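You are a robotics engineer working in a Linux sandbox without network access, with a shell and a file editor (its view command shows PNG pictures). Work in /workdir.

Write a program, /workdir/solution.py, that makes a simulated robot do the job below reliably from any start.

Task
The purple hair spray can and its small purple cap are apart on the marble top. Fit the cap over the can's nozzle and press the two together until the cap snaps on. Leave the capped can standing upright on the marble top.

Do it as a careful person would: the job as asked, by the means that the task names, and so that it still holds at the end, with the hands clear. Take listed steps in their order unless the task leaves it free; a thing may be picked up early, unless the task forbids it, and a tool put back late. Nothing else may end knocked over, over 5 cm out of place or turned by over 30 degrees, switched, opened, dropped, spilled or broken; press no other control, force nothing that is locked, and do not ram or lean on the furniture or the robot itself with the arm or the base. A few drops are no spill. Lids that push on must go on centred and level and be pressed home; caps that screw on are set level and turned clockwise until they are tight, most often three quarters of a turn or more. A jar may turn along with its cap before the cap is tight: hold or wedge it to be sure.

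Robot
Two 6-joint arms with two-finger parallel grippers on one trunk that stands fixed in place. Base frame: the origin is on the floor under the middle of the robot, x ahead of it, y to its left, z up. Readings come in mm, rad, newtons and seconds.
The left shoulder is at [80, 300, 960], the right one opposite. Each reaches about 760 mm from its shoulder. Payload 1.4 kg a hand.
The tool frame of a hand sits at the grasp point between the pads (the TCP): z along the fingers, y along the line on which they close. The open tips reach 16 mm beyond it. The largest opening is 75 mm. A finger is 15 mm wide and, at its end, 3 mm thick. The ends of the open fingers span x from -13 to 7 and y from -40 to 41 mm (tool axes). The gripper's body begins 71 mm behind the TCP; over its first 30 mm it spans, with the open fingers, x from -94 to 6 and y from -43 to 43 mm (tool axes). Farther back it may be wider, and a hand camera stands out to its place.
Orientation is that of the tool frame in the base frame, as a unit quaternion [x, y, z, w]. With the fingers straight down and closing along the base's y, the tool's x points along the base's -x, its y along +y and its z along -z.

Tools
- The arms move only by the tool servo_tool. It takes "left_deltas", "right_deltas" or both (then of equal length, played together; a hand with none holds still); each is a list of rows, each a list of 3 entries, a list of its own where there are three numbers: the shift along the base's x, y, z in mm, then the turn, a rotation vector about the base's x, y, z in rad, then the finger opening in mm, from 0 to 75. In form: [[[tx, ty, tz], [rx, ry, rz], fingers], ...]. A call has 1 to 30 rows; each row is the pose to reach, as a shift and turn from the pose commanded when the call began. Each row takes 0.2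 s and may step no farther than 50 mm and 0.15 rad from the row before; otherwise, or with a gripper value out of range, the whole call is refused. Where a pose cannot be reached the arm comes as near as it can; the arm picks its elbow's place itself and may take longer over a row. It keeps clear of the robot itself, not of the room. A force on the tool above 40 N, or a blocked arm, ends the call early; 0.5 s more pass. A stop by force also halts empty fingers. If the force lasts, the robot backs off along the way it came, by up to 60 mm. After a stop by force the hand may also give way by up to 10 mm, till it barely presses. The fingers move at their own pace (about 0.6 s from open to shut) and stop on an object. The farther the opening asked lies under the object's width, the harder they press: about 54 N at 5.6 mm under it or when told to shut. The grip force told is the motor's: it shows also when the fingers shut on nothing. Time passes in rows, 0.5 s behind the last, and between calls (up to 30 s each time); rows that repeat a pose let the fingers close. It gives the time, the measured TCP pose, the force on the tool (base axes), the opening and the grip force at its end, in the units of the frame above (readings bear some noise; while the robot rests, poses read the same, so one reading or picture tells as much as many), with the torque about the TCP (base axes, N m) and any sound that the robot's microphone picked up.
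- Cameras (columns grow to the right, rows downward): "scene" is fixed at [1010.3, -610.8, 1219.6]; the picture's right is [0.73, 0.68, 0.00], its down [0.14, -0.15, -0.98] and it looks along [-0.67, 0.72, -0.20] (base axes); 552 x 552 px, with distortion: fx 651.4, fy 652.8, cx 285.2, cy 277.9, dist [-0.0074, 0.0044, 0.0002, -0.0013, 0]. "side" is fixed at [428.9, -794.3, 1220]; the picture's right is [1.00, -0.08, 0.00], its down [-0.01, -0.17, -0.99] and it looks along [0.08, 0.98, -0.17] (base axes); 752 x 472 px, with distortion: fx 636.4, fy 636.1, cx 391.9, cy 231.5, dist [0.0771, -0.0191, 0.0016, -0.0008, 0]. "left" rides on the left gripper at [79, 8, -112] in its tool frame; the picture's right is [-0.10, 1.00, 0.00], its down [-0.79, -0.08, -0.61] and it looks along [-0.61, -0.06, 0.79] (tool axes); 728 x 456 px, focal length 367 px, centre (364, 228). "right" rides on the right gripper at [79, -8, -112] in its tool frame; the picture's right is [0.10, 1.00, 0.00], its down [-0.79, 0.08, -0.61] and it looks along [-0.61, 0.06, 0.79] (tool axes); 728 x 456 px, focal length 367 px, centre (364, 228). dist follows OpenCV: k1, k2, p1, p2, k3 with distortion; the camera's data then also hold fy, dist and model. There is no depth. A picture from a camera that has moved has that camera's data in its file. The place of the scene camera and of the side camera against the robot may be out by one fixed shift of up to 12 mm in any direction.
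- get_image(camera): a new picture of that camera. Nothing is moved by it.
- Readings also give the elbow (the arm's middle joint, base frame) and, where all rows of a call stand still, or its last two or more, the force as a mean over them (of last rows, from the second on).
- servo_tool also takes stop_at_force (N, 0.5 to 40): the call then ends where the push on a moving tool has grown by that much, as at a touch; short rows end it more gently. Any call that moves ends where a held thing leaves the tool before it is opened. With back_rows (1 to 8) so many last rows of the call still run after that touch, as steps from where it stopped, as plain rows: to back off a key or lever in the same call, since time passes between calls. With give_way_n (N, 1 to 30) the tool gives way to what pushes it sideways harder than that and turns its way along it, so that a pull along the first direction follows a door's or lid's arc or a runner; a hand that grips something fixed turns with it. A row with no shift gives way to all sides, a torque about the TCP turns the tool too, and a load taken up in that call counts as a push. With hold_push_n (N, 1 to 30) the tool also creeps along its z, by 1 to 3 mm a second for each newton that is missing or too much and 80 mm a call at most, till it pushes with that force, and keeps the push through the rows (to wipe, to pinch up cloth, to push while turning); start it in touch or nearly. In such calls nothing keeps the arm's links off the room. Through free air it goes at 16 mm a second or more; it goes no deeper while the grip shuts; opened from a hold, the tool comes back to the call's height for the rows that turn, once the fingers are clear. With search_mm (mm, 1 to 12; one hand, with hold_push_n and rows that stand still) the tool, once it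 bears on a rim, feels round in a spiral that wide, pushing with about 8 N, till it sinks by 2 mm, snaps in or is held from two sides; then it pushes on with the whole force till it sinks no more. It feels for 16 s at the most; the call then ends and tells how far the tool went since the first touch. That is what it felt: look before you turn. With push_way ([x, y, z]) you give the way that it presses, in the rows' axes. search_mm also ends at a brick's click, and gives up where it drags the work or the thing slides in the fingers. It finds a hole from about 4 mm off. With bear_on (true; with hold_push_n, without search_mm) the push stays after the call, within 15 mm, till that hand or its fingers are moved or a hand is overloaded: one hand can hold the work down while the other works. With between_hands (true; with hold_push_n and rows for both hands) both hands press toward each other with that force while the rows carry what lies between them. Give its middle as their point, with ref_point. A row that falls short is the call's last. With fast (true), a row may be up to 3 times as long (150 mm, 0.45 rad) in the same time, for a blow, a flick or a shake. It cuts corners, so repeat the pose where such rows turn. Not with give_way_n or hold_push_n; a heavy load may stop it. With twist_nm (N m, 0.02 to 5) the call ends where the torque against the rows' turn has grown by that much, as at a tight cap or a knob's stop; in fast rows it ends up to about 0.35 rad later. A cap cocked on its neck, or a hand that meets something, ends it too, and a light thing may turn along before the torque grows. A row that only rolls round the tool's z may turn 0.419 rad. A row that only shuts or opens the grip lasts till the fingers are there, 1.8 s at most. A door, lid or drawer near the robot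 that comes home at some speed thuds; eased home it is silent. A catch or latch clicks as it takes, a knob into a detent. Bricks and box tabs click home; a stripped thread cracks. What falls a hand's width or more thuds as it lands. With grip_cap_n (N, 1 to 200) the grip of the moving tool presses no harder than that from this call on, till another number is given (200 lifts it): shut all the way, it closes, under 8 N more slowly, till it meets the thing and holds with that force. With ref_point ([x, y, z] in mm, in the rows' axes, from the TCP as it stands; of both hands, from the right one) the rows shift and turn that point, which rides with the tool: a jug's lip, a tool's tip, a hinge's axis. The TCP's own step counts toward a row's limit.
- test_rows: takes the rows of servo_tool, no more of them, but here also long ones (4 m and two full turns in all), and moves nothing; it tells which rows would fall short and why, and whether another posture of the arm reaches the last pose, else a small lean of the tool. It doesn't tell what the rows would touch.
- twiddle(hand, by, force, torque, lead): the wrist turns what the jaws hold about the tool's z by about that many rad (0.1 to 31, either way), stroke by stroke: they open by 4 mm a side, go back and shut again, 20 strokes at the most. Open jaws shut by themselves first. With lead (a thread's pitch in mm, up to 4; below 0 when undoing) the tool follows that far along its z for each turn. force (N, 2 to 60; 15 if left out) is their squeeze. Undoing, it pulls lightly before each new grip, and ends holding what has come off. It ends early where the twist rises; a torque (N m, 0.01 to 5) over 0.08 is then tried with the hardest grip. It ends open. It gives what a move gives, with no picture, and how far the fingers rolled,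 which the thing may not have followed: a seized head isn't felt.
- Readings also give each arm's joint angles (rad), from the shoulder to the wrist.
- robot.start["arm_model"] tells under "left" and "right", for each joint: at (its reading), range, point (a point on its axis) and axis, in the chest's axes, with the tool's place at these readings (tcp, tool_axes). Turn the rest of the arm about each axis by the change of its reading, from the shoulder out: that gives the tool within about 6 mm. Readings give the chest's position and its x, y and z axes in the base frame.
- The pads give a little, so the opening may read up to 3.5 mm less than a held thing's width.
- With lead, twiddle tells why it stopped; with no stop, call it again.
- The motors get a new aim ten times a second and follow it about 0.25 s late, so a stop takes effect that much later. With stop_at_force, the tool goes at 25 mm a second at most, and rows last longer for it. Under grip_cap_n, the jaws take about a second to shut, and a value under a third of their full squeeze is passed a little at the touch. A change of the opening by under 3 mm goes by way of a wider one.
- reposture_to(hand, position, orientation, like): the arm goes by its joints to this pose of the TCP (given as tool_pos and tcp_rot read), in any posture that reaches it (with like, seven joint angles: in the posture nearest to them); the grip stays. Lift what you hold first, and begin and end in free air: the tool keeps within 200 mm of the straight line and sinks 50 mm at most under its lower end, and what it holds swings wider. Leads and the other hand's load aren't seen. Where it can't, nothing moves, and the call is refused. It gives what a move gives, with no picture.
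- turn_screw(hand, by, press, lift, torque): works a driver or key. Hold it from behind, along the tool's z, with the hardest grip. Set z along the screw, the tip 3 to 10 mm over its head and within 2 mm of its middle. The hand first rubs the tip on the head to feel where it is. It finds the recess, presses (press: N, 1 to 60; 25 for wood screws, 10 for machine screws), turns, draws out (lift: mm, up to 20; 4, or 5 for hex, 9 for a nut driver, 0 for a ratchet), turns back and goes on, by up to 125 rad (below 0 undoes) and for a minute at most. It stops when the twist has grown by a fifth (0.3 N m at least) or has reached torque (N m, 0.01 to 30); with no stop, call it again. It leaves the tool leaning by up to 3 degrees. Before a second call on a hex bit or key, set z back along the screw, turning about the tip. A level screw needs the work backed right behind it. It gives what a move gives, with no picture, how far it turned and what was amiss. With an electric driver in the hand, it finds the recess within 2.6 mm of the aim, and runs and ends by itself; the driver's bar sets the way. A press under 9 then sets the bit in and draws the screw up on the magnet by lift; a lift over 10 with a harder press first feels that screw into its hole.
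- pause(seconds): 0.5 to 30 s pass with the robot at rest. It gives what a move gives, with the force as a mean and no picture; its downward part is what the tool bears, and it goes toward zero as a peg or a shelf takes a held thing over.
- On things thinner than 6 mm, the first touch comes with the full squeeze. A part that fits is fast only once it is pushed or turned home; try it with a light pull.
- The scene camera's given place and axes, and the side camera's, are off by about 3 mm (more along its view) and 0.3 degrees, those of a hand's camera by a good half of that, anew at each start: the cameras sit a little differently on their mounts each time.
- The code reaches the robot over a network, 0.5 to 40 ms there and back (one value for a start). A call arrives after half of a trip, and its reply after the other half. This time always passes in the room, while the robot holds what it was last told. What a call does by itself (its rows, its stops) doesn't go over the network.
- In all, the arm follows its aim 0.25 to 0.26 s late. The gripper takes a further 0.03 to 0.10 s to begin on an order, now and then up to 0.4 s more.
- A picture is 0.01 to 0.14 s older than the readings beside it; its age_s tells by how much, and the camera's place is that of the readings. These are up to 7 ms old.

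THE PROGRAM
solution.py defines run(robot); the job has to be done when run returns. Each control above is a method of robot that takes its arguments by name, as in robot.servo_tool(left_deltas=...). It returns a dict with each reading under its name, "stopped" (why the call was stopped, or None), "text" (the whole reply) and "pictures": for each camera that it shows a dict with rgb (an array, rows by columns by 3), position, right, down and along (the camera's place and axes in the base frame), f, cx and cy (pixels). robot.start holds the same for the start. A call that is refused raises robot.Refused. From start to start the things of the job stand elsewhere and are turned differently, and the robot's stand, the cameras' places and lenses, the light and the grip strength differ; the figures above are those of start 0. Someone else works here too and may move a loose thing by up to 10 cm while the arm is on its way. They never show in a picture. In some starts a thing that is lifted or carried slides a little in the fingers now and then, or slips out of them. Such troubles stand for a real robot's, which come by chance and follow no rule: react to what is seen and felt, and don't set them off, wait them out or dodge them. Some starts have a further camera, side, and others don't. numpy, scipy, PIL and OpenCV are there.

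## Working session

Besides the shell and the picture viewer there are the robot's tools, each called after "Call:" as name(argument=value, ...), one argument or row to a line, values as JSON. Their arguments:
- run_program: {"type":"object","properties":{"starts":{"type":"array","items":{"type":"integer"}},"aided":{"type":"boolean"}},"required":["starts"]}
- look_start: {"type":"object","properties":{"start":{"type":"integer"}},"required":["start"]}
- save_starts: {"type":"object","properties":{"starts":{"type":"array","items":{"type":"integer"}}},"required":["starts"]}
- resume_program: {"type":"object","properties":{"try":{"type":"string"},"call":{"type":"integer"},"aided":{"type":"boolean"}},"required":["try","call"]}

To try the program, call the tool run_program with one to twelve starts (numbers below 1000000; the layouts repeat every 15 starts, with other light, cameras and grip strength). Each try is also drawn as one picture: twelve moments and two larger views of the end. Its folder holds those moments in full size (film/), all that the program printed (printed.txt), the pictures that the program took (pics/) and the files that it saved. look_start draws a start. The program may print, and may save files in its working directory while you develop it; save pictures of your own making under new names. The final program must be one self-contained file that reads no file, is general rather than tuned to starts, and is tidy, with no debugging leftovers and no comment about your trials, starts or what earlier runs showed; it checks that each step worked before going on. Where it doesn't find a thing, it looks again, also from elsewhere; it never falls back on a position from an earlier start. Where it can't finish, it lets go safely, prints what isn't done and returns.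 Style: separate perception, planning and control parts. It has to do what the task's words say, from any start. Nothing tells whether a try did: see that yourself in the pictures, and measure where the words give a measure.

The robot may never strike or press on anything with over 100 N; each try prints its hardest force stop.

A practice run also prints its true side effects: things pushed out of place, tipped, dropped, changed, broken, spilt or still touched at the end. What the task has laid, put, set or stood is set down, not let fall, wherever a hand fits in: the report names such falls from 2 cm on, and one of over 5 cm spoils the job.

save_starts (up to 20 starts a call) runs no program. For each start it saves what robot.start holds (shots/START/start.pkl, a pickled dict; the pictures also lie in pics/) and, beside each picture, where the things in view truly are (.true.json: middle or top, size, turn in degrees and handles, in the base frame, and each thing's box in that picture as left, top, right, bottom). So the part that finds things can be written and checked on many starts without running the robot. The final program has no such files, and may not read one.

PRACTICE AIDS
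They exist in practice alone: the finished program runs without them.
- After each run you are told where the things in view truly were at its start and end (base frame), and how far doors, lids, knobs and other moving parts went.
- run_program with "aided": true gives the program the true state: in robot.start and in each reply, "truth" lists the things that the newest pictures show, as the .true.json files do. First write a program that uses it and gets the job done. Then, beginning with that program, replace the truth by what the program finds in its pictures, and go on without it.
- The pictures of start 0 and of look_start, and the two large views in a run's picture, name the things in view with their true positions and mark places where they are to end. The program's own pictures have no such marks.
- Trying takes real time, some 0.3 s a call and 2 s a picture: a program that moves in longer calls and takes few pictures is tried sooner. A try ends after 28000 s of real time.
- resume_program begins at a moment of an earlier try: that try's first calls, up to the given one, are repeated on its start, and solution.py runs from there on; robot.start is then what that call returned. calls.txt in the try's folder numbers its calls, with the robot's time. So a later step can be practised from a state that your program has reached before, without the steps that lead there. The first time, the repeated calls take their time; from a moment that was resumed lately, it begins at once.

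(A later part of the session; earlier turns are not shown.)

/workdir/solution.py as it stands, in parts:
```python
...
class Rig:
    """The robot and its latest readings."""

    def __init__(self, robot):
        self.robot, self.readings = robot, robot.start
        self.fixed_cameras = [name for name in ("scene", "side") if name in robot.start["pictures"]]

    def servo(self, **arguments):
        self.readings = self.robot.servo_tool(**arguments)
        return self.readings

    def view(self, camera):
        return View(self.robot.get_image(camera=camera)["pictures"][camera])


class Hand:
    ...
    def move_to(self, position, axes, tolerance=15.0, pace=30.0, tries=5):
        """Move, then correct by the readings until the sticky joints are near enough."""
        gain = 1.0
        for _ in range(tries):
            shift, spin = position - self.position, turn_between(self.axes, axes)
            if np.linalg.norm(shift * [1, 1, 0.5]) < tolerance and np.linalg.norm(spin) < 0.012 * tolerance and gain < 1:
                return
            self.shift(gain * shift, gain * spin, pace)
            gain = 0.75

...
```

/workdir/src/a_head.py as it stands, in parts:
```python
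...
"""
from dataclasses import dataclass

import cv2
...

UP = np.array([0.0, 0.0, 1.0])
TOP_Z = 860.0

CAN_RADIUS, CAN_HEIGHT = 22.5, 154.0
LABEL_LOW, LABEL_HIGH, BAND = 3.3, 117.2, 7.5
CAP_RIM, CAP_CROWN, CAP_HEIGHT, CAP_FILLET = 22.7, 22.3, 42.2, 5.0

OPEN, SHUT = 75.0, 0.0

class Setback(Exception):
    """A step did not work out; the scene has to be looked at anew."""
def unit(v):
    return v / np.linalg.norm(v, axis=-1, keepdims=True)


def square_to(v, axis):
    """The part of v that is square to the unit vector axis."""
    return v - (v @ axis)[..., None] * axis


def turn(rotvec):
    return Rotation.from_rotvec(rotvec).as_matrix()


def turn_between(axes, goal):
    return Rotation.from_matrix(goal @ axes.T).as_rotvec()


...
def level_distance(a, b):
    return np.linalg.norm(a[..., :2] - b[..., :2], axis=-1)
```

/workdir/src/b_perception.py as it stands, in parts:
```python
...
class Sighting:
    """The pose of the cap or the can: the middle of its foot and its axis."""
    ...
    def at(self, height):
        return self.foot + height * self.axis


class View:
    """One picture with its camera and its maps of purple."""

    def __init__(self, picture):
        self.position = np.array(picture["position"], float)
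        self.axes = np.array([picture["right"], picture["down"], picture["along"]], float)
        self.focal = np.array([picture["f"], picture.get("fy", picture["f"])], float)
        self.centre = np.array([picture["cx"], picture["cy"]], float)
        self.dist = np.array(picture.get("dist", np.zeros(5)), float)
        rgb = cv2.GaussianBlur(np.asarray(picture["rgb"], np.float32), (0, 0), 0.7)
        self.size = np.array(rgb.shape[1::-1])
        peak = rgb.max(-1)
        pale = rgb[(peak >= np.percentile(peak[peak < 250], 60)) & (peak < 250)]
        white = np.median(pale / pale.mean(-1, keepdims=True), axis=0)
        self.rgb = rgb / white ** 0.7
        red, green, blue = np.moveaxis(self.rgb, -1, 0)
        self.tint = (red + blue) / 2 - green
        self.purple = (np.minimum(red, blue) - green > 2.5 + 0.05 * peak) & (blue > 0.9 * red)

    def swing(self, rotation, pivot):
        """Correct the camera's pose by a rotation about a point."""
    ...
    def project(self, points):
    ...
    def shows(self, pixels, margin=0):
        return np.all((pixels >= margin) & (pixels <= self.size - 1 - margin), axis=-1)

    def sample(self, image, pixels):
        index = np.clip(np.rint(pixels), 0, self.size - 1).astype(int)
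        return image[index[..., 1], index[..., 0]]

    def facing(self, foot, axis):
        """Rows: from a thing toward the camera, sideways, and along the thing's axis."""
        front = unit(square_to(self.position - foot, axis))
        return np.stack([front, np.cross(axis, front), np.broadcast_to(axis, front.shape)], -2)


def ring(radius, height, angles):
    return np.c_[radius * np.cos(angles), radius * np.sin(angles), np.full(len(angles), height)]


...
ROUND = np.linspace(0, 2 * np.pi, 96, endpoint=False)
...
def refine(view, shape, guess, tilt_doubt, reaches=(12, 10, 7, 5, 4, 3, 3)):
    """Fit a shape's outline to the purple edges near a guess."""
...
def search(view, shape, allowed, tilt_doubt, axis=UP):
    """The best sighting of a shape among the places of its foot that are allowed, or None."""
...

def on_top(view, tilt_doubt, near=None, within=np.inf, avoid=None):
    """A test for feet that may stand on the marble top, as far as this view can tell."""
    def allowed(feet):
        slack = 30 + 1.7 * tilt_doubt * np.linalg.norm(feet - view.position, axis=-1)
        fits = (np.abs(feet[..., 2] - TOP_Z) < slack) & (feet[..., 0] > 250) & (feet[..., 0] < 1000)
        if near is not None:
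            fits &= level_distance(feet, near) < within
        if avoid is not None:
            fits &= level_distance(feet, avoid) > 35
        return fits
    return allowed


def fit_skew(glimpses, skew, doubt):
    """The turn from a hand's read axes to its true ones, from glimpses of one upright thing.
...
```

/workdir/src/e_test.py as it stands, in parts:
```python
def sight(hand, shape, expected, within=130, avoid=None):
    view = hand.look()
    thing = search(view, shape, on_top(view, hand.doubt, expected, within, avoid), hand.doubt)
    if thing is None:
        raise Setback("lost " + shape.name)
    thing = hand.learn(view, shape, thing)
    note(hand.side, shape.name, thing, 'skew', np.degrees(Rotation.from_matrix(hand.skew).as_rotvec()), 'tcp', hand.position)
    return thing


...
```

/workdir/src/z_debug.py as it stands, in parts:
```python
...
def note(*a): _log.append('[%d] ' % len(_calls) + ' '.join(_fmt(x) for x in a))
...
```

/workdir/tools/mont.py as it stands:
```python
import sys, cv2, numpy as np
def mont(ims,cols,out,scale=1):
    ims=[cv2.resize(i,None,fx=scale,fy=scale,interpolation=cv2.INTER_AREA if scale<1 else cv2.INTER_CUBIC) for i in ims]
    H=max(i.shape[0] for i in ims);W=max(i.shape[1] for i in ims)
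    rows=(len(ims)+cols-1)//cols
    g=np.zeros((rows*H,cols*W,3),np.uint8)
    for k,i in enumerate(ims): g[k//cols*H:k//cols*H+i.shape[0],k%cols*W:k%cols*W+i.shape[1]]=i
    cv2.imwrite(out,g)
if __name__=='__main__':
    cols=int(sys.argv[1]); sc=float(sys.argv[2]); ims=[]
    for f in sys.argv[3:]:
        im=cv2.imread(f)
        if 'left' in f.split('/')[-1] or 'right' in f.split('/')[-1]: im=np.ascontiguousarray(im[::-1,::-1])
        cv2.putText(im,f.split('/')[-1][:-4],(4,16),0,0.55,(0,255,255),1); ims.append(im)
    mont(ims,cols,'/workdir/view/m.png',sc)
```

View /workdir/view/m.png

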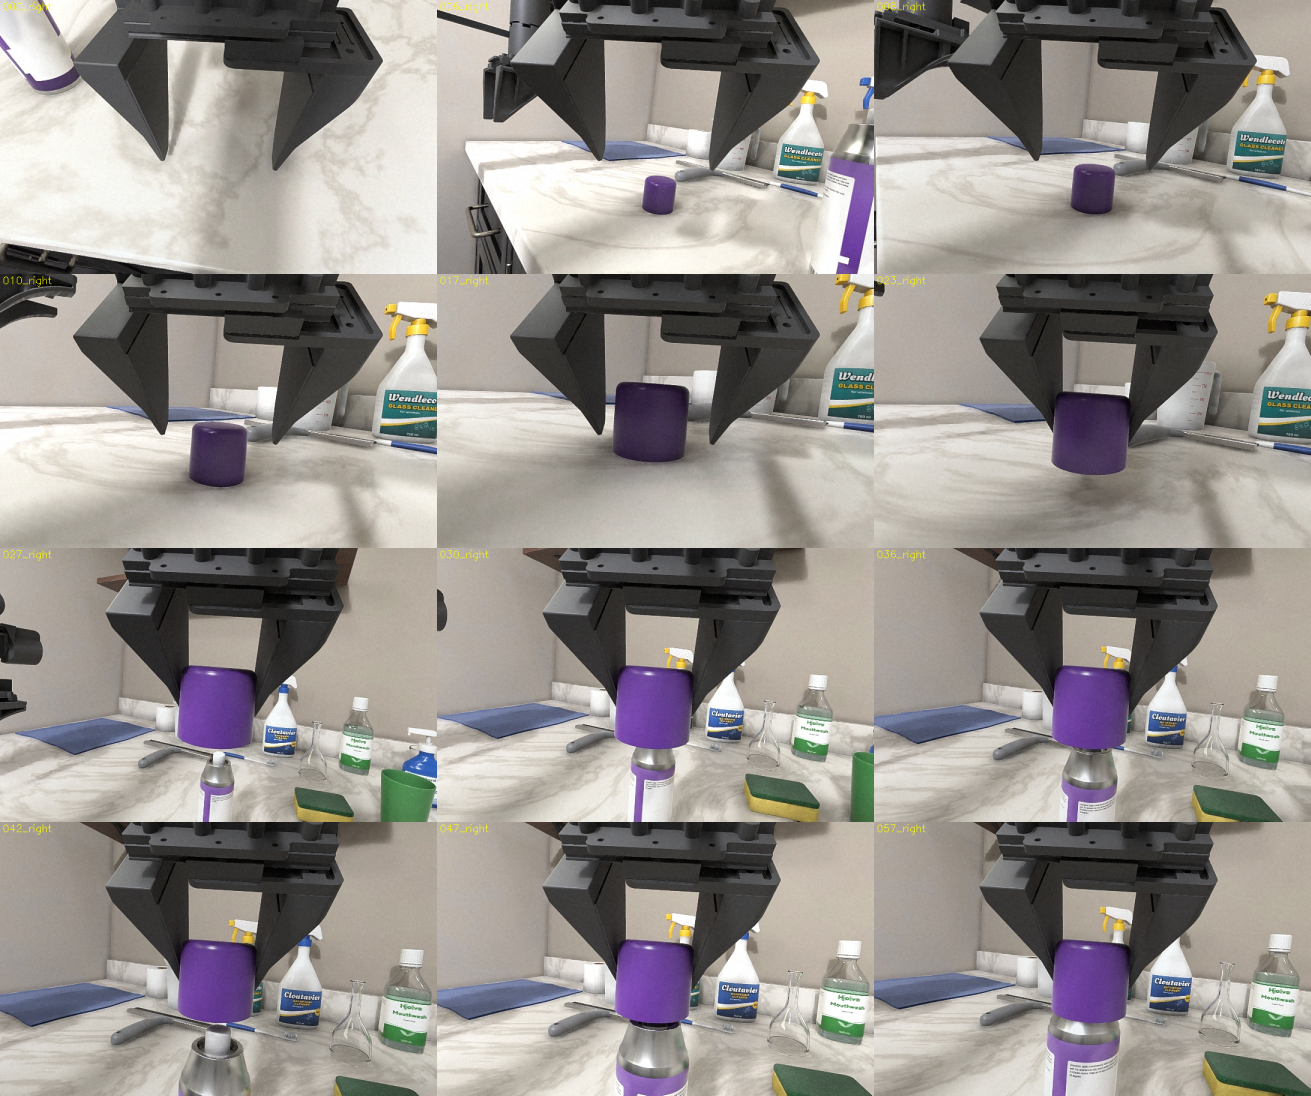

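```bash
cd /workdir && python3 - <<'E'
import pickle,numpy as np
np.set_printoptions(precision=3,suppress=True,linewidth=200)
s=pickle.load(open('shots/0/start.pkl','rb'))
print(s.keys())
m=s['arm_model']['right']
for k,v in m.items(): print(k,np.array(v))
E
cat runs/007_start9/printed.txt | tail; tail -5 runs/007_start9/calls.txt
```

```text
dict_keys(['stopped', 'text', 'time', 'left_tool_pos', 'left_tcp_rot', 'left_force', 'left_wrist_torque', 'left_opening', 'left_grasp_force', 'left_joint angles', 'left_elbow', 'right_tool_pos', 'right_tcp_rot', 'right_force', 'right_wrist_torque', 'right_opening', 'right_grasp_force', 'right_joint angles', 'right_elbow', 'chest position', 'chest axes', 'pictures', 'arm_model'])
at [-0.005  0.468  0.     1.629  1.046  1.577 -0.006]
range [[-2.583  3.019]
 [-1.536  2.059]
 [ 0.     0.   ]
 [ 0.035  3.054]
 [-1.536  1.536]
 [ 0.035  3.107]
 [-2.059  2.059]]
point [[  60.  -300.   -40.9]
 [  80.  -300.1    0. ]
 [  80.  -300.1    0. ]
 [ 199.  -300.7  235.7]
 [ 441.1 -302.1  164.7]
 [ 480.5 -302.3   90.6]
 [ 441.  -302.3   55.4]]
axis [[ 0.     0.     1.   ]
 [ 0.005  1.     0.   ]
 [ 0.     0.     0.   ]
 [ 0.005  1.     0.   ]
 [ 0.005  1.     0.   ]
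 [-1.     0.005  0.001]
 [-0.001 -0.006 -1.   ]]
slides [False False False False False False False]
tcp [ 396.8 -303.1  -75.6]
tool_axes [[-1.    -0.001  0.001]
 [-0.001  1.    -0.006]
 [-0.001 -0.006 -1.   ]]
77 60.1 s servo_tool
78 62.0 s servo_tool
79 62.1 s get_image
80 64.1 s servo_tool
81 64.1 s get_image
```

```bash
cd /workdir && python3 - <<'E'
import re
p='src/a_head.py'; s=open(p).read()
s=s.replace("CAP_RIM, CAP_CROWN, CAP_HEIGHT, CAP_FILLET = 22.7, 22.3, 42.2, 5.0\n","CAP_RIM, CAP_CROWN, CAP_HEIGHT, CAP_FILLET = 22.7, 22.3, 42.2, 5.0\nSEAT = 121.2  # height of the cap's rim on the can once it has snapped on\n")
s=s.replace("UP = np.array([0.0, 0.0, 1.0])\n","AHEAD, _, UP = np.eye(3)\n")
open(p,'w').write(s)
p='src/b_perception.py'; s=open(p).read()
s=s.replace("""        self.purple = (np.minimum(red, blue) - green > 2.5 + 0.05 * peak) & (blue > 0.9 * red)
""","""        self.purple = (np.minimum(red, blue) - green > 2.5 + 0.05 * peak) & (blue > 0.9 * red)
        self.marble = (peak > 0.5 * np.median(pale)) & (np.ptp(self.rgb, axis=-1) < 0.25 * peak)
""")
s=s.replace("""    def facing(self, foot, axis):""","""    def shows_marble(self, points):
        pixels = self.project(points)
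        return self.shows(pixels) & self.sample(self.marble, pixels)

    def facing(self, foot, axis):""")
s=s.replace("""def on_top(view, tilt_doubt, near=None, within=np.inf, avoid=None):
    \"\"\"A test for feet that may stand on the marble top, as far as this view can tell.\"\"\"
    def allowed(feet):
        slack = 30 + 1.7 * tilt_doubt * np.linalg.norm(feet - view.position, axis=-1)
        fits = (np.abs(feet[..., 2] - TOP_Z) < slack) & (feet[..., 0] > 250) & (feet[..., 0] < 1000)
        if near is not None:
            fits &= level_distance(feet, near) < within
        if avoid is not None:
            fits &= level_distance(feet, avoid) > 35
        return fits
    return allowed
""","""def on_top(view, tilt_doubt, height=0.0, avoid=None):
    \"\"\"A test for feet that may be at a height over the marble top, as far as this view can tell.\"\"\"
    def allowed(feet):
        slack = 25 + 1.7 * tilt_doubt * np.linalg.norm(feet - view.position, axis=-1)
        fits = (np.abs(feet[..., 2] - TOP_Z - height) < slack) & (feet[..., 0] > 250) & (feet[..., 0] < 1000)
        return fits if avoid is None else fits & (level_distance(feet, avoid) > 35)
    return allowed


def around(place, radius):
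    \"\"\"A test for feet near a place.\"\"\"
    return lambda feet: np.linalg.norm(feet - place, axis=-1) < radius
""")
open(p,'w').write(s)
E
cat > src/c_planning.py <<'E'
# ---------------------------------------------------------------------------------------------
# Planning
# ---------------------------------------------------------------------------------------------

@dataclass(frozen=True)
class Grasp:
    """How a thing is taken."""
    pitch: float  # of the fingers from straight down; any more and the hand's camera nears the top
    height: float  # of the grasp point over the thing's foot
    slope: float  # of the way in
    berth: float  # that the other thing has to keep from the way in


GRASPS = {Cap: Grasp(np.radians(48), 26.0, 0.5, 105.0), Can: Grasp(np.radians(60), 90.0, 0.15, 75.0)}
OTHER = {Cap: Can, Can: Cap}
HOVER = CAN_HEIGHT + 9  # height of the cap's rim as it passes over the nozzle
LOOKOUT_RADIUS, LOOKOUT_Z, LOOKOUT_PITCH = 260.0, TOP_Z + 205, np.radians(42)
MARGIN = 12.0  # of reach and berth that a plan has to leave


def tool_axes(ahead, pitch):
    """The tool's axes with the fingers closing level and leaning from straight down toward ahead."""
    along = np.sin(pitch) * ahead - np.cos(pitch) * UP
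    closing = np.cross(UP, ahead)
    return np.c_[np.cross(closing, along), closing, along]


class Arm:
    """An arm's geometry, and its poses. It always reaches straight out from its base."""

    def __init__(self, model, chest):
        self.joints = np.flatnonzero(np.any(model["axis"], axis=1))
        self.points = np.array(model["point"])[self.joints] + chest
        self.hinges = unit(np.array(model["axis"])[self.joints])
        self.rest = np.array(model["at"])[self.joints]
        self.tcp = model["tcp"] + chest
        self.tcp_axes = Rotation.from_matrix(np.transpose(model["tool_axes"])).as_matrix()
        base, shoulder, elbow, wrist = self.points[:4]
        self.base = base * [1, 1, 0]
        self.shoulder = np.array([level_distance(shoulder, base), shoulder[2]])
        self.span = np.linalg.norm(elbow - shoulder) + np.linalg.norm(wrist - elbow)
        self.wrist = self.tcp_axes.T @ (wrist - self.tcp)

    def pose(self, angles):
        """The tool's position and axes at these joint angles, and its Jacobian."""
        rotation, offset, hinges = np.eye(3), np.zeros(3), []
        for point, axis, angle in zip(self.points, self.hinges, angles - self.rest):
            hinges.append((offset + rotation @ point, rotation @ axis))
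            step = turn(axis * angle)
            offset, rotation = offset + rotation @ (point - step @ point), rotation @ step
        position = offset + rotation @ self.tcp
        jacobian = np.array([np.r_[np.cross(axis, position - point), axis] for point, axis in hinges]).T
        return position, rotation @ self.tcp_axes, jacobian

    def ahead(self, place):
        return unit(square_to(place - self.base, UP))

    def reach(self, height, axes):
        """The farthest the tool gets from the base, with these axes for a reach along x."""
        wrist = axes @ self.wrist
        rise = height + wrist[2] - self.shoulder[1]
        return self.shoulder[0] + np.sqrt(np.maximum((self.span - 6) ** 2 - rise ** 2, 0)) - wrist[0]

    def lookout(self, ahead):
        """Drawn back and high enough to swing over everything on the top."""
        return self.base + LOOKOUT_RADIUS * ahead + LOOKOUT_Z * UP, tool_axes(ahead, LOOKOUT_PITCH)

    def grasping(self, shape, place, back):
        """On the way in to a thing that stands at a place, so far back from gripping it."""
        grasp, ahead = GRASPS[shape], self.ahead(place)
        short = min(back, level_distance(place, self.base) - LOOKOUT_RADIUS)
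        return place + (grasp.height + grasp.slope * back) * UP - short * ahead, tool_axes(ahead, grasp.pitch)

    def holding(self, shape, held, place):
        """With a thing that lies so in the tool's frame upright at a place."""
        axes = tool_axes(self.ahead(place), GRASPS[shape].pitch)
        axes = turn(np.cross(axes @ held.axis, UP)) @ axes
        return place - axes @ held.foot, axes


class Outlook:
    """Where one hand sees the cap and the can, and how much room it has to work on them.

    Each hand has its own, since each has its own errors. Places may be arrays of places.
    """

    def __init__(self, arm, skew, places, view=None):
        self.arm, self.skew, self.places, self.view = arm, skew, places, view

    def shifted(self, shape, shifts):
        return Outlook(self.arm, self.skew, {**self.places, shape: self.places[shape] + shifts})

    def spare_reach(self, shape, place, lift):
        grasp = GRASPS[shape]
        reach = self.arm.reach(place[..., 2] + grasp.height + lift, tool_axes(AHEAD, grasp.pitch) @ self.skew.T)
        radius = level_distance(place, self.arm.base)
        return np.minimum(reach - radius, radius - LOOKOUT_RADIUS - 100)

    def room_to_take(self, shape):
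        place, other = self.places[shape], self.places[OTHER[shape]]
        ahead = self.arm.ahead(place)
        beside = place + np.minimum(((other - place) * ahead).sum(-1, keepdims=True), -40) * ahead
        return np.minimum(self.spare_reach(shape, place, 10), level_distance(other, beside) - GRASPS[shape].berth)

    def room_to_cap(self):
        return self.spare_reach(Cap, self.places[Can], HOVER)

    def room_for_job(self):
        return np.minimum(self.room_to_take(Cap), self.room_to_cap())


def lands_on_marble(outlooks, shape, shifts):
    """Whether the hands' pictures show bare marble all round a thing's place after each shift."""
    patch = np.vstack([ring(radius, 0.0, ROUND[::6]) for radius in (15, 32, 48, 62)]) + shifts[:, None]
    bare = np.linalg.norm(patch, axis=-1) < CAN_RADIUS + 12
    for outlook in outlooks:
        if outlook.view is not None:
            bare |= outlook.view.shows_marble(outlook.places[shape] + patch)
    return bare.mean(1) > 0.97


def plan(outlooks):
    """The next step, as (hand's index, shape, shift): with no shift that hand can do the capping.

    Otherwise it moves the cap or the can by the shift, to where capping comes nearest to being in reach.
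    """
    rooms = [outlook.room_for_job() for outlook in outlooks]
    if max(rooms) > MARGIN:
        return int(np.argmax(rooms)), Cap, None

    def prospects(outlook):
        return np.minimum(outlook.room_to_take(Cap), 3 * MARGIN) + 1.5 * np.minimum(outlook.room_to_cap(), 3 * MARGIN) \
            + 60 * (outlook.room_for_job() > 2 * MARGIN)

    grid = np.arange(-200, 201, 10.0)
    shifts = np.stack(np.meshgrid(grid, grid, 0.0), -1).reshape(-1, 3)
    best, best_worth = None, max(prospects(outlook) for outlook in outlooks)
    for shape, effort in ((Cap, 5), (Can, 15)):
        worth = np.max([prospects(outlook.shifted(shape, shifts)) for outlook in outlooks], axis=0)
        worth = worth - effort - 0.12 * np.linalg.norm(shifts, axis=1)
        worth[~lands_on_marble(outlooks, shape, shifts)] = -np.inf
        for index, mover in enumerate(outlooks):
            room = np.min([mover.shifted(shape, share * shifts).room_to_take(shape) for share in np.linspace(0, 1, 6)], 0)
            option = np.where(room > 0, worth + 0.5 * np.minimum(room, 2 * MARGIN) - MARGIN, -np.inf)
            if option.max() > best_worth:
                best, best_worth = (index, shape, shifts[option.argmax()]), option.max()
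    if best is None and max(rooms) > 0:
        return int(np.argmax(rooms)), Cap, None
    if best is None:
        raise Setback("no hand has the reach and the room to go on")
    return best


E
cat > src/d_control.py <<'E'
# ---------------------------------------------------------------------------------------------
# Control
# ---------------------------------------------------------------------------------------------

STIFFNESS = np.array([80, 80, 80, 10, 10, 10]) * 1e3  # of the joints, N mm / rad
STILL = np.zeros(3)


class Rig:
    """The robot and its latest readings."""

    def __init__(self, robot):
        self.robot, self.readings = robot, robot.start
        self.fixed_cameras = [name for name in ("scene", "side") if name in robot.start["pictures"]]

    def servo(self, **arguments):
        try:
            self.readings = self.robot.servo_tool(**arguments)
        except self.robot.Refused as refusal:
            raise Setback(f"a move was refused: {refusal}") from refusal
        if self.readings["stopped"]:
            raise Setback(f"a move was stopped: {self.readings['stopped']}")

    def view(self, camera):
        return View(self.robot.get_image(camera=camera)["pictures"][camera])


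class Hand:
    """One arm, with what its camera has shown of the things and of the error in its read axes."""

    def __init__(self, rig, side):
        self.rig, self.side, self.grip = rig, side, OPEN
        self.arm = Arm(rig.robot.start["arm_model"][side], np.array(rig.readings["chest position"]))
        self.skew, self.doubt = np.eye(3), 0.08
        self.places = {}
        self.start_track()

    @property
    def position(self):
        return np.array(self.rig.readings[self.side + "_tool_pos"], float)

    @property
    def read_axes(self):
        return Rotation.from_quat(self.rig.readings[self.side + "_tcp_rot"]).as_matrix()

    @property
    def axes(self):
        return self.read_axes @ self.skew

    @property
    def angles(self):
        return np.array(self.rig.readings[self.side + "_joint angles"])[self.arm.joints]

    @property
    def opening(self):
        return self.rig.readings[self.side + "_opening"]

    @property
    def outlook(self):
        return Outlook(self.arm, self.skew, self.places)

    def to_tool(self, thing):
        return replace(thing, foot=(thing.foot - self.position) @ self.axes, axis=thing.axis @ self.axes)

    def to_base(self, thing):
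        return replace(thing, foot=self.position + self.axes @ thing.foot, axis=self.axes @ thing.axis)

    def look(self):
        view = self.rig.view(self.side)
        view.swing(self.axes @ self.read_axes.T, self.position)
        return view

    def start_track(self):
        """Begin a new series of sightings of one thing."""
        self.track, self.track_skew, self.track_doubt = [], self.skew, self.doubt

    def learn(self, view, shape, thing):
        """Take in a sighting of an upright thing, and correct the view by it."""
        local, before = self.to_tool(thing), self.axes
        axis_doubt = 0.007 if thing.cover > 0.65 else 0.015
        self.track.append((self.position, self.read_axes, local.at(shape.anchor), local.axis, axis_doubt))
        self.skew = fit_skew(self.track, self.track_skew, self.track_doubt)
        if thing.cover > 0.65:
            self.doubt = 0.03
        view.swing(self.axes @ before.T, self.position)
        self.places[shape] = self.to_base(local).plumb_foot(shape)
        note(self.side, shape.name, self.to_base(local), 'skew', np.degrees(Rotation.from_matrix(self.skew).as_rotvec()), 'tcp', self.position)

    def play(self, rows):
        self.rig.servo(**{self.side + "_deltas": [[shift.tolist(), spin.tolist(), self.grip] for shift, spin in rows]})

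    def shift(self, shift, spin=STILL, pace=30.0):
        """Move by so much, easing in and out, at about so many mm a row."""
        count = min(int(np.ceil(max(1, np.linalg.norm(shift) / pace, np.linalg.norm(spin) / 0.09))), 30)
        shares = np.arange(1, count + 1) / count
        self.play([(share * shift, share * spin) for share in (shares + (1 - np.cos(np.pi * shares)) / 2) / 2])

    def move_to(self, position, axes, tolerance=15.0, pace=30.0, tries=5):
        """Move, then correct by the readings until the sticky joints are near enough."""
        gain = 1.0
        for _ in range(tries):
            self.shift(gain * (position - self.position), gain * turn_between(self.axes, axes), pace)
            miss = np.linalg.norm((position - self.position) * [1, 1, 0.5])
            if miss < tolerance and np.linalg.norm(turn_between(self.axes, axes)) < 0.012 * tolerance:
                return
            gain = 0.75
        note('   move_to missed', position - self.position, np.degrees(turn_between(self.axes, axes)))
        if miss > tolerance + 10:
            raise Setback(f"the {self.side} arm fell short of its pose")

    def set_grip(self, opening):
        self.grip = opening
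        self.play([(STILL, STILL)] * 3)

    def bear_down(self, changes, position, axes):
        """Change the downward push by so many newtons at a time, and pause after each step.

        A plain downward aim would fold the soft wrist and shove the work sideways, so each joint
        is wound up by its share of the load, while the tool's level place and axes are held.
        """
        aim = self.angles
        for change in changes:
            jacobian = self.arm.pose(self.angles)[2]
            error = np.r_[square_to(position - self.position, UP), turn_between(self.axes, axes)]
            old_position, old_axes, _ = self.arm.pose(aim)
            aim = aim - change * jacobian[2] / STIFFNESS + 0.7 * np.linalg.solve(jacobian, error)
            new_position, new_axes, _ = self.arm.pose(aim)
            self.shift(new_position - old_position, turn_between(old_axes, new_axes), pace=8)
            yield self.rig.readings


E
cat > src/e_job.py <<'E'
# ---------------------------------------------------------------------------------------------
# The job
# ---------------------------------------------------------------------------------------------

CARRY_HEIGHT = 20.0
PRESS_STEP, PRESS_LIMIT = 2.0, 18.0
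ROUNDS = 12


class Job:
    """Survey, plan, act; any setback leads back to the survey."""

    def __init__(self, robot):
        self.rig = Rig(robot)
        self.hands = [Hand(self.rig, side) for side in ("left", "right")]
        self.snapped = False

    def rise(self):
        for hand in self.hands:
            hand.shift(90 * UP - 70 * AHEAD)

    def withdraw(self, hand):
        hand.move_to(*hand.arm.lookout(hand.arm.ahead(hand.position)), tolerance=25)

    def survey(self):
        """Find the cap and the can from the lookouts, turning the hands until each has seen both."""
        outlooks = []
        for hand in self.hands:
            known = list(hand.places.values()) or [550 * AHEAD]
            middle = hand.arm.ahead(np.mean(known, axis=0))
            hand.places, best_view = {}, None
            for swing in (0.0, 0.25, -0.25, 0.55, -0.55):
                hand.move_to(*hand.arm.lookout(turn(swing * UP) @ middle), tolerance=25)
                view = hand.look()
                for shape in (Can, Cap):
                    avoid = hand.places.get(OTHER[shape]) if shape is Cap else None
                    thing = search(view, shape, on_top(view, hand.doubt, avoid=avoid), hand.doubt)
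                    if thing is not None and shape is Can:
                        hand.start_track()
                        hand.learn(view, shape, thing)
                    elif thing is not None:
                        hand.places[shape] = thing.plumb_foot(shape)
                        note(hand.side, shape.name, thing)
                best_view = best_view or view
                if len(hand.places) == 2:
                    break
            outlooks.append(Outlook(hand.arm, hand.skew, hand.places, best_view))
        for hand, other in zip(self.hands, self.hands[::-1]):
            for shape in (Can, Cap):
                if shape not in hand.places and shape not in other.places:
                    raise Setback(f"the {shape.name} is not to be seen standing on the top")
                hand.places.setdefault(shape, other.places.get(shape))
        note('rooms', [np.array([o.room_to_take(Cap), o.room_to_take(Can), o.room_to_cap()]) for o in outlooks])
        return outlooks

    def sight(self, hand, view, shape):
        """Find a thing again where it was last seen."""
        slack = 40 if not hand.track else 10 + 0.1 * np.linalg.norm(hand.position - hand.track[-1][0])
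        thing = search(view, shape, around(hand.places[shape], slack + 30), hand.doubt)
        if thing is None or level_distance(thing.plumb_foot(shape), hand.places[shape]) > slack:
            note('expected', hand.places[shape], 'saw', thing)
            raise Setback(f"the {shape.name} is not where it was")
        hand.learn(view, shape, thing)

    def take(self, hand, shape, room):
        """Close in on a thing look by look and grip it. Gives its pose in the tool's frame."""
        hand.move_to(*hand.arm.lookout(hand.arm.ahead(hand.places[shape])), tolerance=25)
        hand.start_track()
        for back, tolerance in ((170, 15), (100, 15), (45, 4), (0, 1.5)):
            hand.move_to(*hand.arm.grasping(shape, hand.places[shape], back - 2), tolerance)
            self.sight(hand, hand.look(), shape)
            if room(hand.outlook) < -5:
                raise Setback(f"the {hand.side} hand has too little room")
        hand.move_to(*hand.arm.grasping(shape, hand.places[shape], -2), 1.5)
        held = hand.to_tool(Sighting(hand.places[shape], UP))
        hand.set_grip(SHUT)
        note('opening', hand.opening)
        if abs(hand.opening - 2 * CAN_RADIUS) > 6:
            raise Setback(f"the fingers did not close on the {shape.name}")
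        return held

    def check_hold(self, hand, view, shape, held):
        """Measure anew how a thing lies in the fingers."""
        expected = hand.to_base(held)
        thing = refine(view, shape, expected, 0.1)
        if thing.quality < 0.55:
            thing = search(view, shape, around(expected.foot, 35), 0.2, expected.axis)
        if thing is None or hand.opening < CAN_RADIUS:
            raise Setback(f"the {shape.name} has left the fingers")
        note('held', hand.to_tool(thing), hand.opening)
        return hand.to_tool(thing)

    def relocate(self, hand, shape, shift):
        """Carry a thing, just clear of the top, to a place where it is easier to work on."""
        held = self.take(hand, shape, lambda outlook: outlook.room_to_take(shape))
        start = hand.places[shape]
        for place in (start, start + shift):
            hand.move_to(*hand.arm.holding(shape, held, place + CARRY_HEIGHT * UP), 6, pace=15)
            held = self.check_hold(hand, hand.look(), shape, held)
        hand.move_to(*hand.arm.holding(shape, held, start + shift - UP), 3, pace=6, tries=3)
        hand.set_grip(OPEN)
        for each in self.hands:
            each.places[shape] = each.places[shape] + shift

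    def fit_cap(self, hand):
        """Take the cap, lower it over the nozzle and press it on."""
        held = self.take(hand, Cap, Outlook.room_for_job)
        start = hand.places[Cap]
        hand.move_to(*hand.arm.holding(Cap, held, start + CARRY_HEIGHT * UP), 8, pace=15)
        held = self.check_hold(hand, hand.look(), Cap, held)
        draw_back = max(0, 15 - hand.outlook.spare_reach(Cap, start, HOVER + 30))
        hand.move_to(*hand.arm.holding(Cap, held, start + (HOVER + 30) * UP - draw_back * hand.arm.ahead(start)), 10)
        hand.places[Can][2] = start[2]
        hand.start_track()
        for back, height, tolerance in ((80, HOVER + 22, 8), (45, HOVER + 3, 3), (20, HOVER, 2)):
            can = hand.places[Can]
            hand.move_to(*hand.arm.holding(Cap, held, can + height * UP - back * hand.arm.ahead(can)), tolerance)
            view = hand.look()
            held = self.check_hold(hand, view, Cap, held)
            self.sight(hand, view, Can)
        hand.move_to(*hand.arm.holding(Cap, held, hand.places[Can] + (HOVER - 3) * UP), 2, pace=8)
        for height, tolerance in ((148, 3.0), (138, 2.0), (130, 1.5)):
            for _ in range(3):
                hand.move_to(*hand.arm.holding(Cap, held, hand.places[Can] + height * UP), 1.0, pace=8)
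                view = hand.look()
                held = self.check_hold(hand, view, Cap, held)
                can = refine(view, Can, Sighting(hand.places[Can], UP), 0.01)
                if can.cover < 0.25:
                    raise Setback("the can is not under the cap")
                hand.places[Can] = can.plumb_foot(Can)
                note(height, can, 'rel', view.facing(can.foot, UP) @ (hand.to_base(held).foot - hand.places[Can]))
                if level_distance(hand.to_base(held).foot, hand.places[Can]) < tolerance:
                    break
        self.press(hand, held)
        hand.set_grip(OPEN)

    def press(self, hand, held):
        seated = hand.arm.holding(Cap, held, hand.places[Can] + (SEAT + 2.5) * UP)
        hand.move_to(*seated, 1.5, pace=4, tries=2)
        force = 0.0

        def changes():
            nonlocal force
            while force < PRESS_LIMIT and not self.snapped:
                force += PRESS_STEP
                yield PRESS_STEP
            yield from [-force / 3] * 3

        for readings in hand.bear_down(changes(), *seated):
            self.snapped |= "snap" in str(readings.get("heard"))
            note('press', force, self.snapped, hand.position - seated[0], np.degrees(turn_between(seated[1], hand.axes)), readings[hand.side + '_force'])
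        view = hand.look()
        note('after', view.facing(hand.places[Can], UP) @ (refine(view, Cap, hand.to_base(held), 0.1).foot - refine(view, Can, Sighting(hand.places[Can], UP), 0.02).foot))


def run(robot):
    job = Job(robot)
    job.rise()
    for _ in range(5):
        try:
            index, shape, shift = plan(job.survey())
            hand = job.hands[index]
            note('PLAN', hand.side, shape.name, shift)
            if shift is None:
                job.fit_cap(hand)
                job.withdraw(hand)
                for each in job.hands:
                    each.look()
                print("snapped", job.snapped)
                return
            job.relocate(hand, shape, shift)
            job.withdraw(hand)
        except Setback as setback:
            print(setback)
            note('SETBACK', setback)
            if any(hand.grip == SHUT for hand in job.hands):
                for each in job.hands:
                    each.look()
                job.rig.view('scene')
                return
            for hand in job.hands:
                job.withdraw(hand)
E
python3 - <<'E'
p='/workdir/src/a_head.py'; s=open(p).read()
s=s.replace("from dataclasses import dataclass\n","from dataclasses import dataclass, replace\n")
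open(p,'w').write(s)
p='/workdir/src/b_perception.py'; s=open(p).read()
s=s.replace("""        return self.foot + height * self.axis

""","""        return self.foot + height * self.axis

    def plumb_foot(self, shape):
        \"\"\"The foot of a thing known to be upright, reckoned from its best measured point.\"\"\"
        return self.at(shape.anchor) - shape.anchor * UP

""",1)
open(p,'w').write(s)
E
mv src/e_test.py exp/
cat > tools/build.sh <<'E'
#!/bin/bash
cd /workdir
if [ "$1" = final ]; then
  cat src/a_head.py src/b_perception.py src/c_planning.py src/d_control.py src/e_job.py | grep -v '^ *note(' > solution.py
else
  cat src/a_head.py src/b_perception.py src/c_planning.py src/d_control.py src/e_job.py src/z_debug.py > solution.py
fi
python3 -c "import ast;ast.parse(open('solution.py').read())" && wc -l solution.py
E
chmod +x tools/build.sh; tools/build.sh
```

```text
817 solution.py
```

Call:
run_program(
  starts=[0,1,6,8],
)

```text
start 0: the program ran to its end; ended at 81 s after 85 calls; force stops 0; side effects: none; picture: runs/008_start0/film.png
truly, at the start (base frame, mm): hair spray can middle [594.0, -154.0, 937.0], turned -88.0 degrees; lid middle [650.0, 180.0, 881.0], turned -90.0 degrees; top right drawer middle [726.0, -465.0, 693.0], slid to 0.0 (shut 0.0, open 420.0); plastic cup middle [840.0, -300.0, 910.0], turned -90.0 degrees; sponge middle [820.0, -170.0, 876.0]
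truly, at the end (base frame, mm): hair spray can middle [592.0, -153.0, 937.0], turned -88.0 degrees; lid middle [592.0, -153.0, 1004.0], turned -129.0 degrees
truly, parts that move: top right drawer slides from 0 (shut) to 420 (open) mm: 0 at the start, 0 to 0 on the way, 0 at the end; left cupboard door turns from 0 (shut) to 105 (open) degrees: 0 at the start, 0 to 0 on the way, 0 at the end; top left drawer slides from 0 (shut) to 420 (open) mm: -0 at the start, -0 to -0 on the way, -0 at the end
snapped True

start 1: the program ran to its end; ended at 55 s after 58 calls; force stops 0; side effects: none; picture: runs/008_start1/film.png
truly, at the start (base frame, mm): hair spray can middle [497.0, -210.0, 937.0], turned -66.0 degrees; lid middle [550.0, 80.0, 881.0], turned -90.0 degrees; sponge middle [720.0, -270.0, 876.0]; top left drawer middle [626.0, 475.0, 693.0], slid to -0.0 (shut 0.0, open 420.0); plastic cup middle [740.0, -400.0, 910.0], turned -90.0 degrees; top right drawer middle [626.0, -565.0, 693.0], slid to 0.0 (shut 0.0, open 420.0); squeegee middle [770.0, 150.0, 872.0], turned -90.0 degrees; right cupboard door middle [421.0, -196.0, 462.0], turned to 0.0 degrees (shut 0.0, open 105.0)
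truly, at the end (base frame, mm): hair spray can middle [499.0, -212.0, 937.0], turned -67.0 degrees; lid middle [499.0, -212.0, 1004.0], turned -117.0 degrees; sponge middle [720.0, -270.0, 876.0]
truly, parts that move: top left drawer slides from 0 (shut) to 420 (open) mm: -0 at the start, -0 to -0 on the way, -0 at the end; top right drawer slides from 0 (shut) to 420 (open) mm: 0 at the start, 0 to 0 on the way, 0 at the end; right cupboard door turns from 0 (shut) to 105 (open) degrees: 0 at the start, 0 to 0 on the way, 0 at the end; left cupboard door turns from 0 (shut) to 105 (open) degrees: 0 at the start, 0 to 0 on the way, 0 at the end
snapped True

start 6: the program ran to its end; ended at 75 s after 82 calls; force stops 0; side effects: none; picture: runs/008_start6/film.png
truly, at the start (base frame, mm): hair spray can middle [639.0, -70.0, 937.0], turned -153.0 degrees; lid middle [650.0, 80.0, 881.0], turned -90.0 degrees; top left drawer middle [726.0, 475.0, 693.0], slid to -0.0 (shut 0.0, open 420.0); sponge middle [820.0, -270.0, 876.0]
truly, at the end (base frame, mm): hair spray can middle [524.0, -25.0, 937.0], turned -144.0 degrees; lid middle [524.0, -25.0, 1004.0], turned -106.0 degrees
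truly, parts that move: top left drawer slides from 0 (shut) to 420 (open) mm: -0 at the start, -0 to -0 on the way, -0 at the end; left cupboard door turns from 0 (shut) to 105 (open) degrees: 0 at the start, 0 to 0 on the way, 0 at the end
snapped True

start 8: the program ran to its end; ended at 26 s after 28 calls; force stops 0; side effects: hair spray/cap is still touched; picture: runs/008_start8/film.png
truly, at the start (base frame, mm): hair spray can middle [459.0, -98.0, 937.0], turned -175.0 degrees; lid middle [550.0, 30.0, 881.0], turned -90.0 degrees; top left drawer middle [626.0, 425.0, 693.0], slid to -0.0 (shut 0.0, open 420.0); sponge middle [720.0, -320.0, 876.0]; right cupboard door middle [421.0, -246.0, 462.0], turned to 0.0 degrees (shut 0.0, open 105.0); top right drawer middle [626.0, -615.0, 693.0], slid to 0.0 (shut 0.0, open 420.0); microfibre cloth middle [811.0, 459.0, 863.0], its own corners [[645.0, 629.0, 863.0], [643.0, 305.0, 863.0], [966.0, 297.0, 865.0], [968.0, 620.0, 863.0]], 100% lying open; squeegee middle [770.0, 100.0, 872.0], turned -90.0 degrees
truly, at the end (base frame, mm): hair spray can middle [459.0, -98.0, 937.0], turned -175.0 degrees; lid middle [460.0, 98.0, 908.0], turned -87.0 degrees; squeegee middle [770.0, 100.0, 872.0], turned -90.0 degrees; top left drawer middle [626.0, 425.0, 693.0], slid to -0.0 (shut 0.0, open 420.0)
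truly, parts that move: top left drawer slides from 0 (shut) to 420 (open) mm: -0 at the start, -0 to -0 on the way, -0 at the end; right cupboard door turns from 0 (shut) to 105 (open) degrees: 0 at the start, 0 to 0 on the way, 0 at the end; top right drawer slides from 0 (shut) to 420 (open) mm: 0 at the start, 0 to 0 on the way, 0 at the end; left cupboard door turns from 0 (shut) to 105 (open) degrees: 0 at the start, 0 to 0 on the way, 0 at the end
the cap has left the fingers
```

```bash
cd /workdir && cat runs/008_start8/log.txt; echo; cat runs/008_start6/log.txt; python3 tools/mont.py 3 0.6 $(ls runs/008_start8/pics/*.png | tail -n +5)
```

```text
[4] left can <[ 519.3 -161.5  792.7] [-0.4  0.4] q0.63 c0.63> skew [-2.6  3.1  2.2] tcp [ 279.   165.1 1067.7]
[4] left cap <[544.9  37.1 851.4] [-0.3 -1.4] q1.00 c1.00>
[6] right can <[453.9 -95.5 863.5] [-0.1 -0. ] q0.86 c0.86> skew [-2.2  2.7  1.9] tcp [ 280.2 -164.7 1067. ]
[6] right cap <[544.3  36.7 858.2] [-0.3 -0.7] q1.00 c1.00>
[6] rooms [array([111.5,  68.1,  -4.1]), array([-48.2,  83.6,  83.6])]
[6] PLAN left cap [-90.  70.   0.]
[9] left cap <[545.7  30.8 862.5] [ 0.1 -0. ] q1.00 c1.00> skew [-2.   1.3  1.5] tcp [398.5 117.7 965.8]
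[11] left cap <[542.9  27.2 863.6] [ 0.1 -0.1] q0.99 c0.99> skew [-0.9  1.1  2.4] tcp [457.5  80.6 933.5]
[13] left cap <[542.7  28.8 864.5] [ 0.5 -0.4] q0.95 c0.95> skew [-1.2  0.7  2. ] tcp [507.2  47.  913.7]
[17] left cap <[545.2  28.6 863.2] [0.  0.1] q0.75 c0.75> skew [-1.7  0.8  1.7] tcp [544.8  27.  889. ]
[20] opening 46.50
[23] held <[18.3 -0.4 15.4] [-42.6  -0.6 -38.3] q0.55 c0.55> 46.50
[25] SETBACK the cap has left the fingers

[4] left can <[627.4 -95.5 865.9] [-0.1  0.1] q0.96 c0.96> skew [ 0.2  4.7 -0.2] tcp [ 277.3  165.2 1067.5]
[4] left cap <[656.3  50.8 861.2] [-0.9  0. ] q1.00 c1.00>
[6] right can <[633.6 -52.  860.2] [0. 0.] q0.96 c0.96> skew [ 0.1 -0.2 -0.1] tcp [ 279.2 -164.7 1067.2]
[6] right cap <[648.1 107.9 855.6] [-0.3 -1.4] q1.00 c1.00>
[6] rooms [array([ 35. ,  15.3, -77.4]), array([-52.3,  65.4, -32.1])]
[6] PLAN right can [-110.   50.    0.]
[9] right can <[635.8 -66.  861. ] [-0.1  0. ] q1.00 c1.00> skew [-0.3 -0.   0.6] tcp [ 475.5 -120.7  971. ]
[11] right can <[637.3 -74.3 860.4] [-0.1  0. ] q1.00 c0.71> skew [ 1.6 -0.   1.8] tcp [ 547.2 -100.3  970.8]
[13] right can <[634.2 -76.8 860.2] [0. 0.] q1.00 c0.54> skew [2.1 0.  2.1] tcp [597.9 -91.  958.2]
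[15] right can <[635.4 -77.1 860.5] [-0.1 -0. ] q1.00 c0.50> skew [2.5 0.  2.2] tcp [636.1 -75.8 950.6]
[17] opening 47.10
[20] held <[73.5  0.8 47.7] [-48.5  -0.4 -30.4] q0.93 c0.47> 47.10
[22] held <[74.5  0.3 47.1] [-48.6  -0.1 -30.3] q0.72 c0.36> 47.10
[28] left can <[511.  -39.5 867.9] [-0.2  0.1] q0.93 c0.93> skew [ 0.5  5.3 -0.5] tcp [ 286.6  171.  1066.3]
[28] left cap <[653.7  56.7 859.9] [-0.6  0.7] q1.00 c1.00>
[30] right can <[519.5 -29.7 860. ] [-0.2 -0.1] q0.89 c0.89> skew [2.5 0.6 2.2] tcp [ 280.  -160.7 1068.2]
[32] right can <[517.1 -33.  857.6] [-0.1 -0.1] q0.91 c0.91> skew [2.4 0.9 2.3] tcp [ 234.9 -110.4 1068.1]
[32] right cap <[559.7  18.1 888.2] [2.1 0.5] q0.63 c0.63>
[32] rooms [array([ 38.2, 114.1,  51.9]), array([-84.9,  30.9,  70.9])]
[32] PLAN left cap None
[35] left cap <[646.5  67.9 873.4] [ 0.2 -0.1] q1.00 c1.00> skew [ 0.7  4.6 -0.8] tcp [497.2 124.9 969. ]
[37] left cap <[645.9  72.1 874.8] [ 0.3 -0.2] q1.00 c1.00> skew [-0.   4.4 -1.5] tcp [558.1 100.9 952.5]
[39] left cap <[647.6  77.9 876.1] [ 0.9 -0.3] q0.85 c0.85> skew [-1.9  3.9 -2.8] tcp [606.3  86.  924.7]
[41] left cap <[649.1  76.4 874.7] [ 0.2 -0.2] q0.82 c0.82> skew [-1.6  4.  -2.7] tcp [649.5  76.9 901.3]
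[43] opening 46.90
[45] held <[18.6  1.5 14.9] [-42.   -0.6 -39. ] q0.67 c0.67> 46.90
[48] held <[19.   0.9 15.2] [-43.   -0.2 -37.9] q0.63 c0.63> 46.90
[48] left can <[518.3 -32.9 878.4] [-0.2  0.2] q0.87 c0.43> skew [-1.7  4.2 -2.6] tcp [ 450.     9.1 1069.3]
[51] held <[18.4  0.9 15.4] [-42.5  -0.2 -38.4] q0.67 c0.67> 46.90
[51] left can <[520.  -30.8 878.3] [-0.2  0.3] q0.87 c0.43> skew [-2.5  4.3 -3.3] tcp [ 479.6   -7.8 1070.1]
[55] held <[18.8  0.6 15.4] [-42.5  -0.1 -38.4] q0.71 c0.71> 46.90
[55] left can <[520.2 -30.5 877.9] [-0.   0.1] q0.85 c0.42> skew [-2.8  4.3 -3.4] tcp [ 505.   -19.3 1067.3]
[61] held <[18.8  0.8 15. ] [-42.3  -0.3 -38.6] q0.68 c0.68> 46.90
[61] 148 <[520.3 -31.5 878.9] [-0.2 -0.1] q0.87 c0.43> rel [  1.4  -1.4 145.5]
[64] held <[18.5  0.5 15.4] [-42.3  -0.  -38.6] q0.66 c0.66> 46.90
[64] 138 <[519.4 -32.4 878.4] [-0.1 -0.1] q0.91 c0.46> rel [  0.3  -1.  138.6]
[66] held <[18.5  0.9 15.4] [-42.1   0.3 -38.8] q0.62 c0.62> 46.90
[66] 130 <[520.  -33.3 878.3] [-0.2 -0.1] q0.93 c0.47> rel [  0.4  -1.3 129.9]
[68]    move_to missed [-0.2  0.2 -3. ] [0.3 0.3 0.2]
[69] press 2.00 False [-3.2  1.8 -2.4] [0.8 0.6 0. ] [-3.0, 3.5, -2.2]
[70] press 4.00 False [-2.8  0.9 -3.3] [ 0.6  0.4 -0. ] [4.9, -3.1, 4.5]
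[71] press 6.00 False [-0.7  0.  -5.3] [ 0.2  0.4 -0.1] [-3.1, 1.8, 1.9]
[72] press 8.00 False [-0.7 -0.4 -6.2] [ 0.1  0.3 -0.1] [0.7, -0.3, 7.6]
[73] press 10.00 False [-0.5  0.2 -6.8] [0.1 0.3 0. ] [2.5, -2.3, 9.2]
[74]   ! servo_tool None ['heard: snap']
[74] press 12.00 True [-1.1  0.5 -9.4] [ 0.3  0.6 -0.1] [0.5, -1.4, 11.2]
[75] press 12.00 True [-0.1  0.2 -7.2] [ 0.1  0.  -0.1] [-0.9, -0.2, 8.3]
[76] press 12.00 True [ 0.   0.6 -5.3] [-0.2 -0.2 -0. ] [-5.6, 2.5, 0.0]
[77] press 12.00 True [ 0.5 -0.1 -3.6] [-0.1 -0.7  0.1] [-6.2, 4.6, -4.1]
[78] after [ -1.6   1.4 120.6]
```

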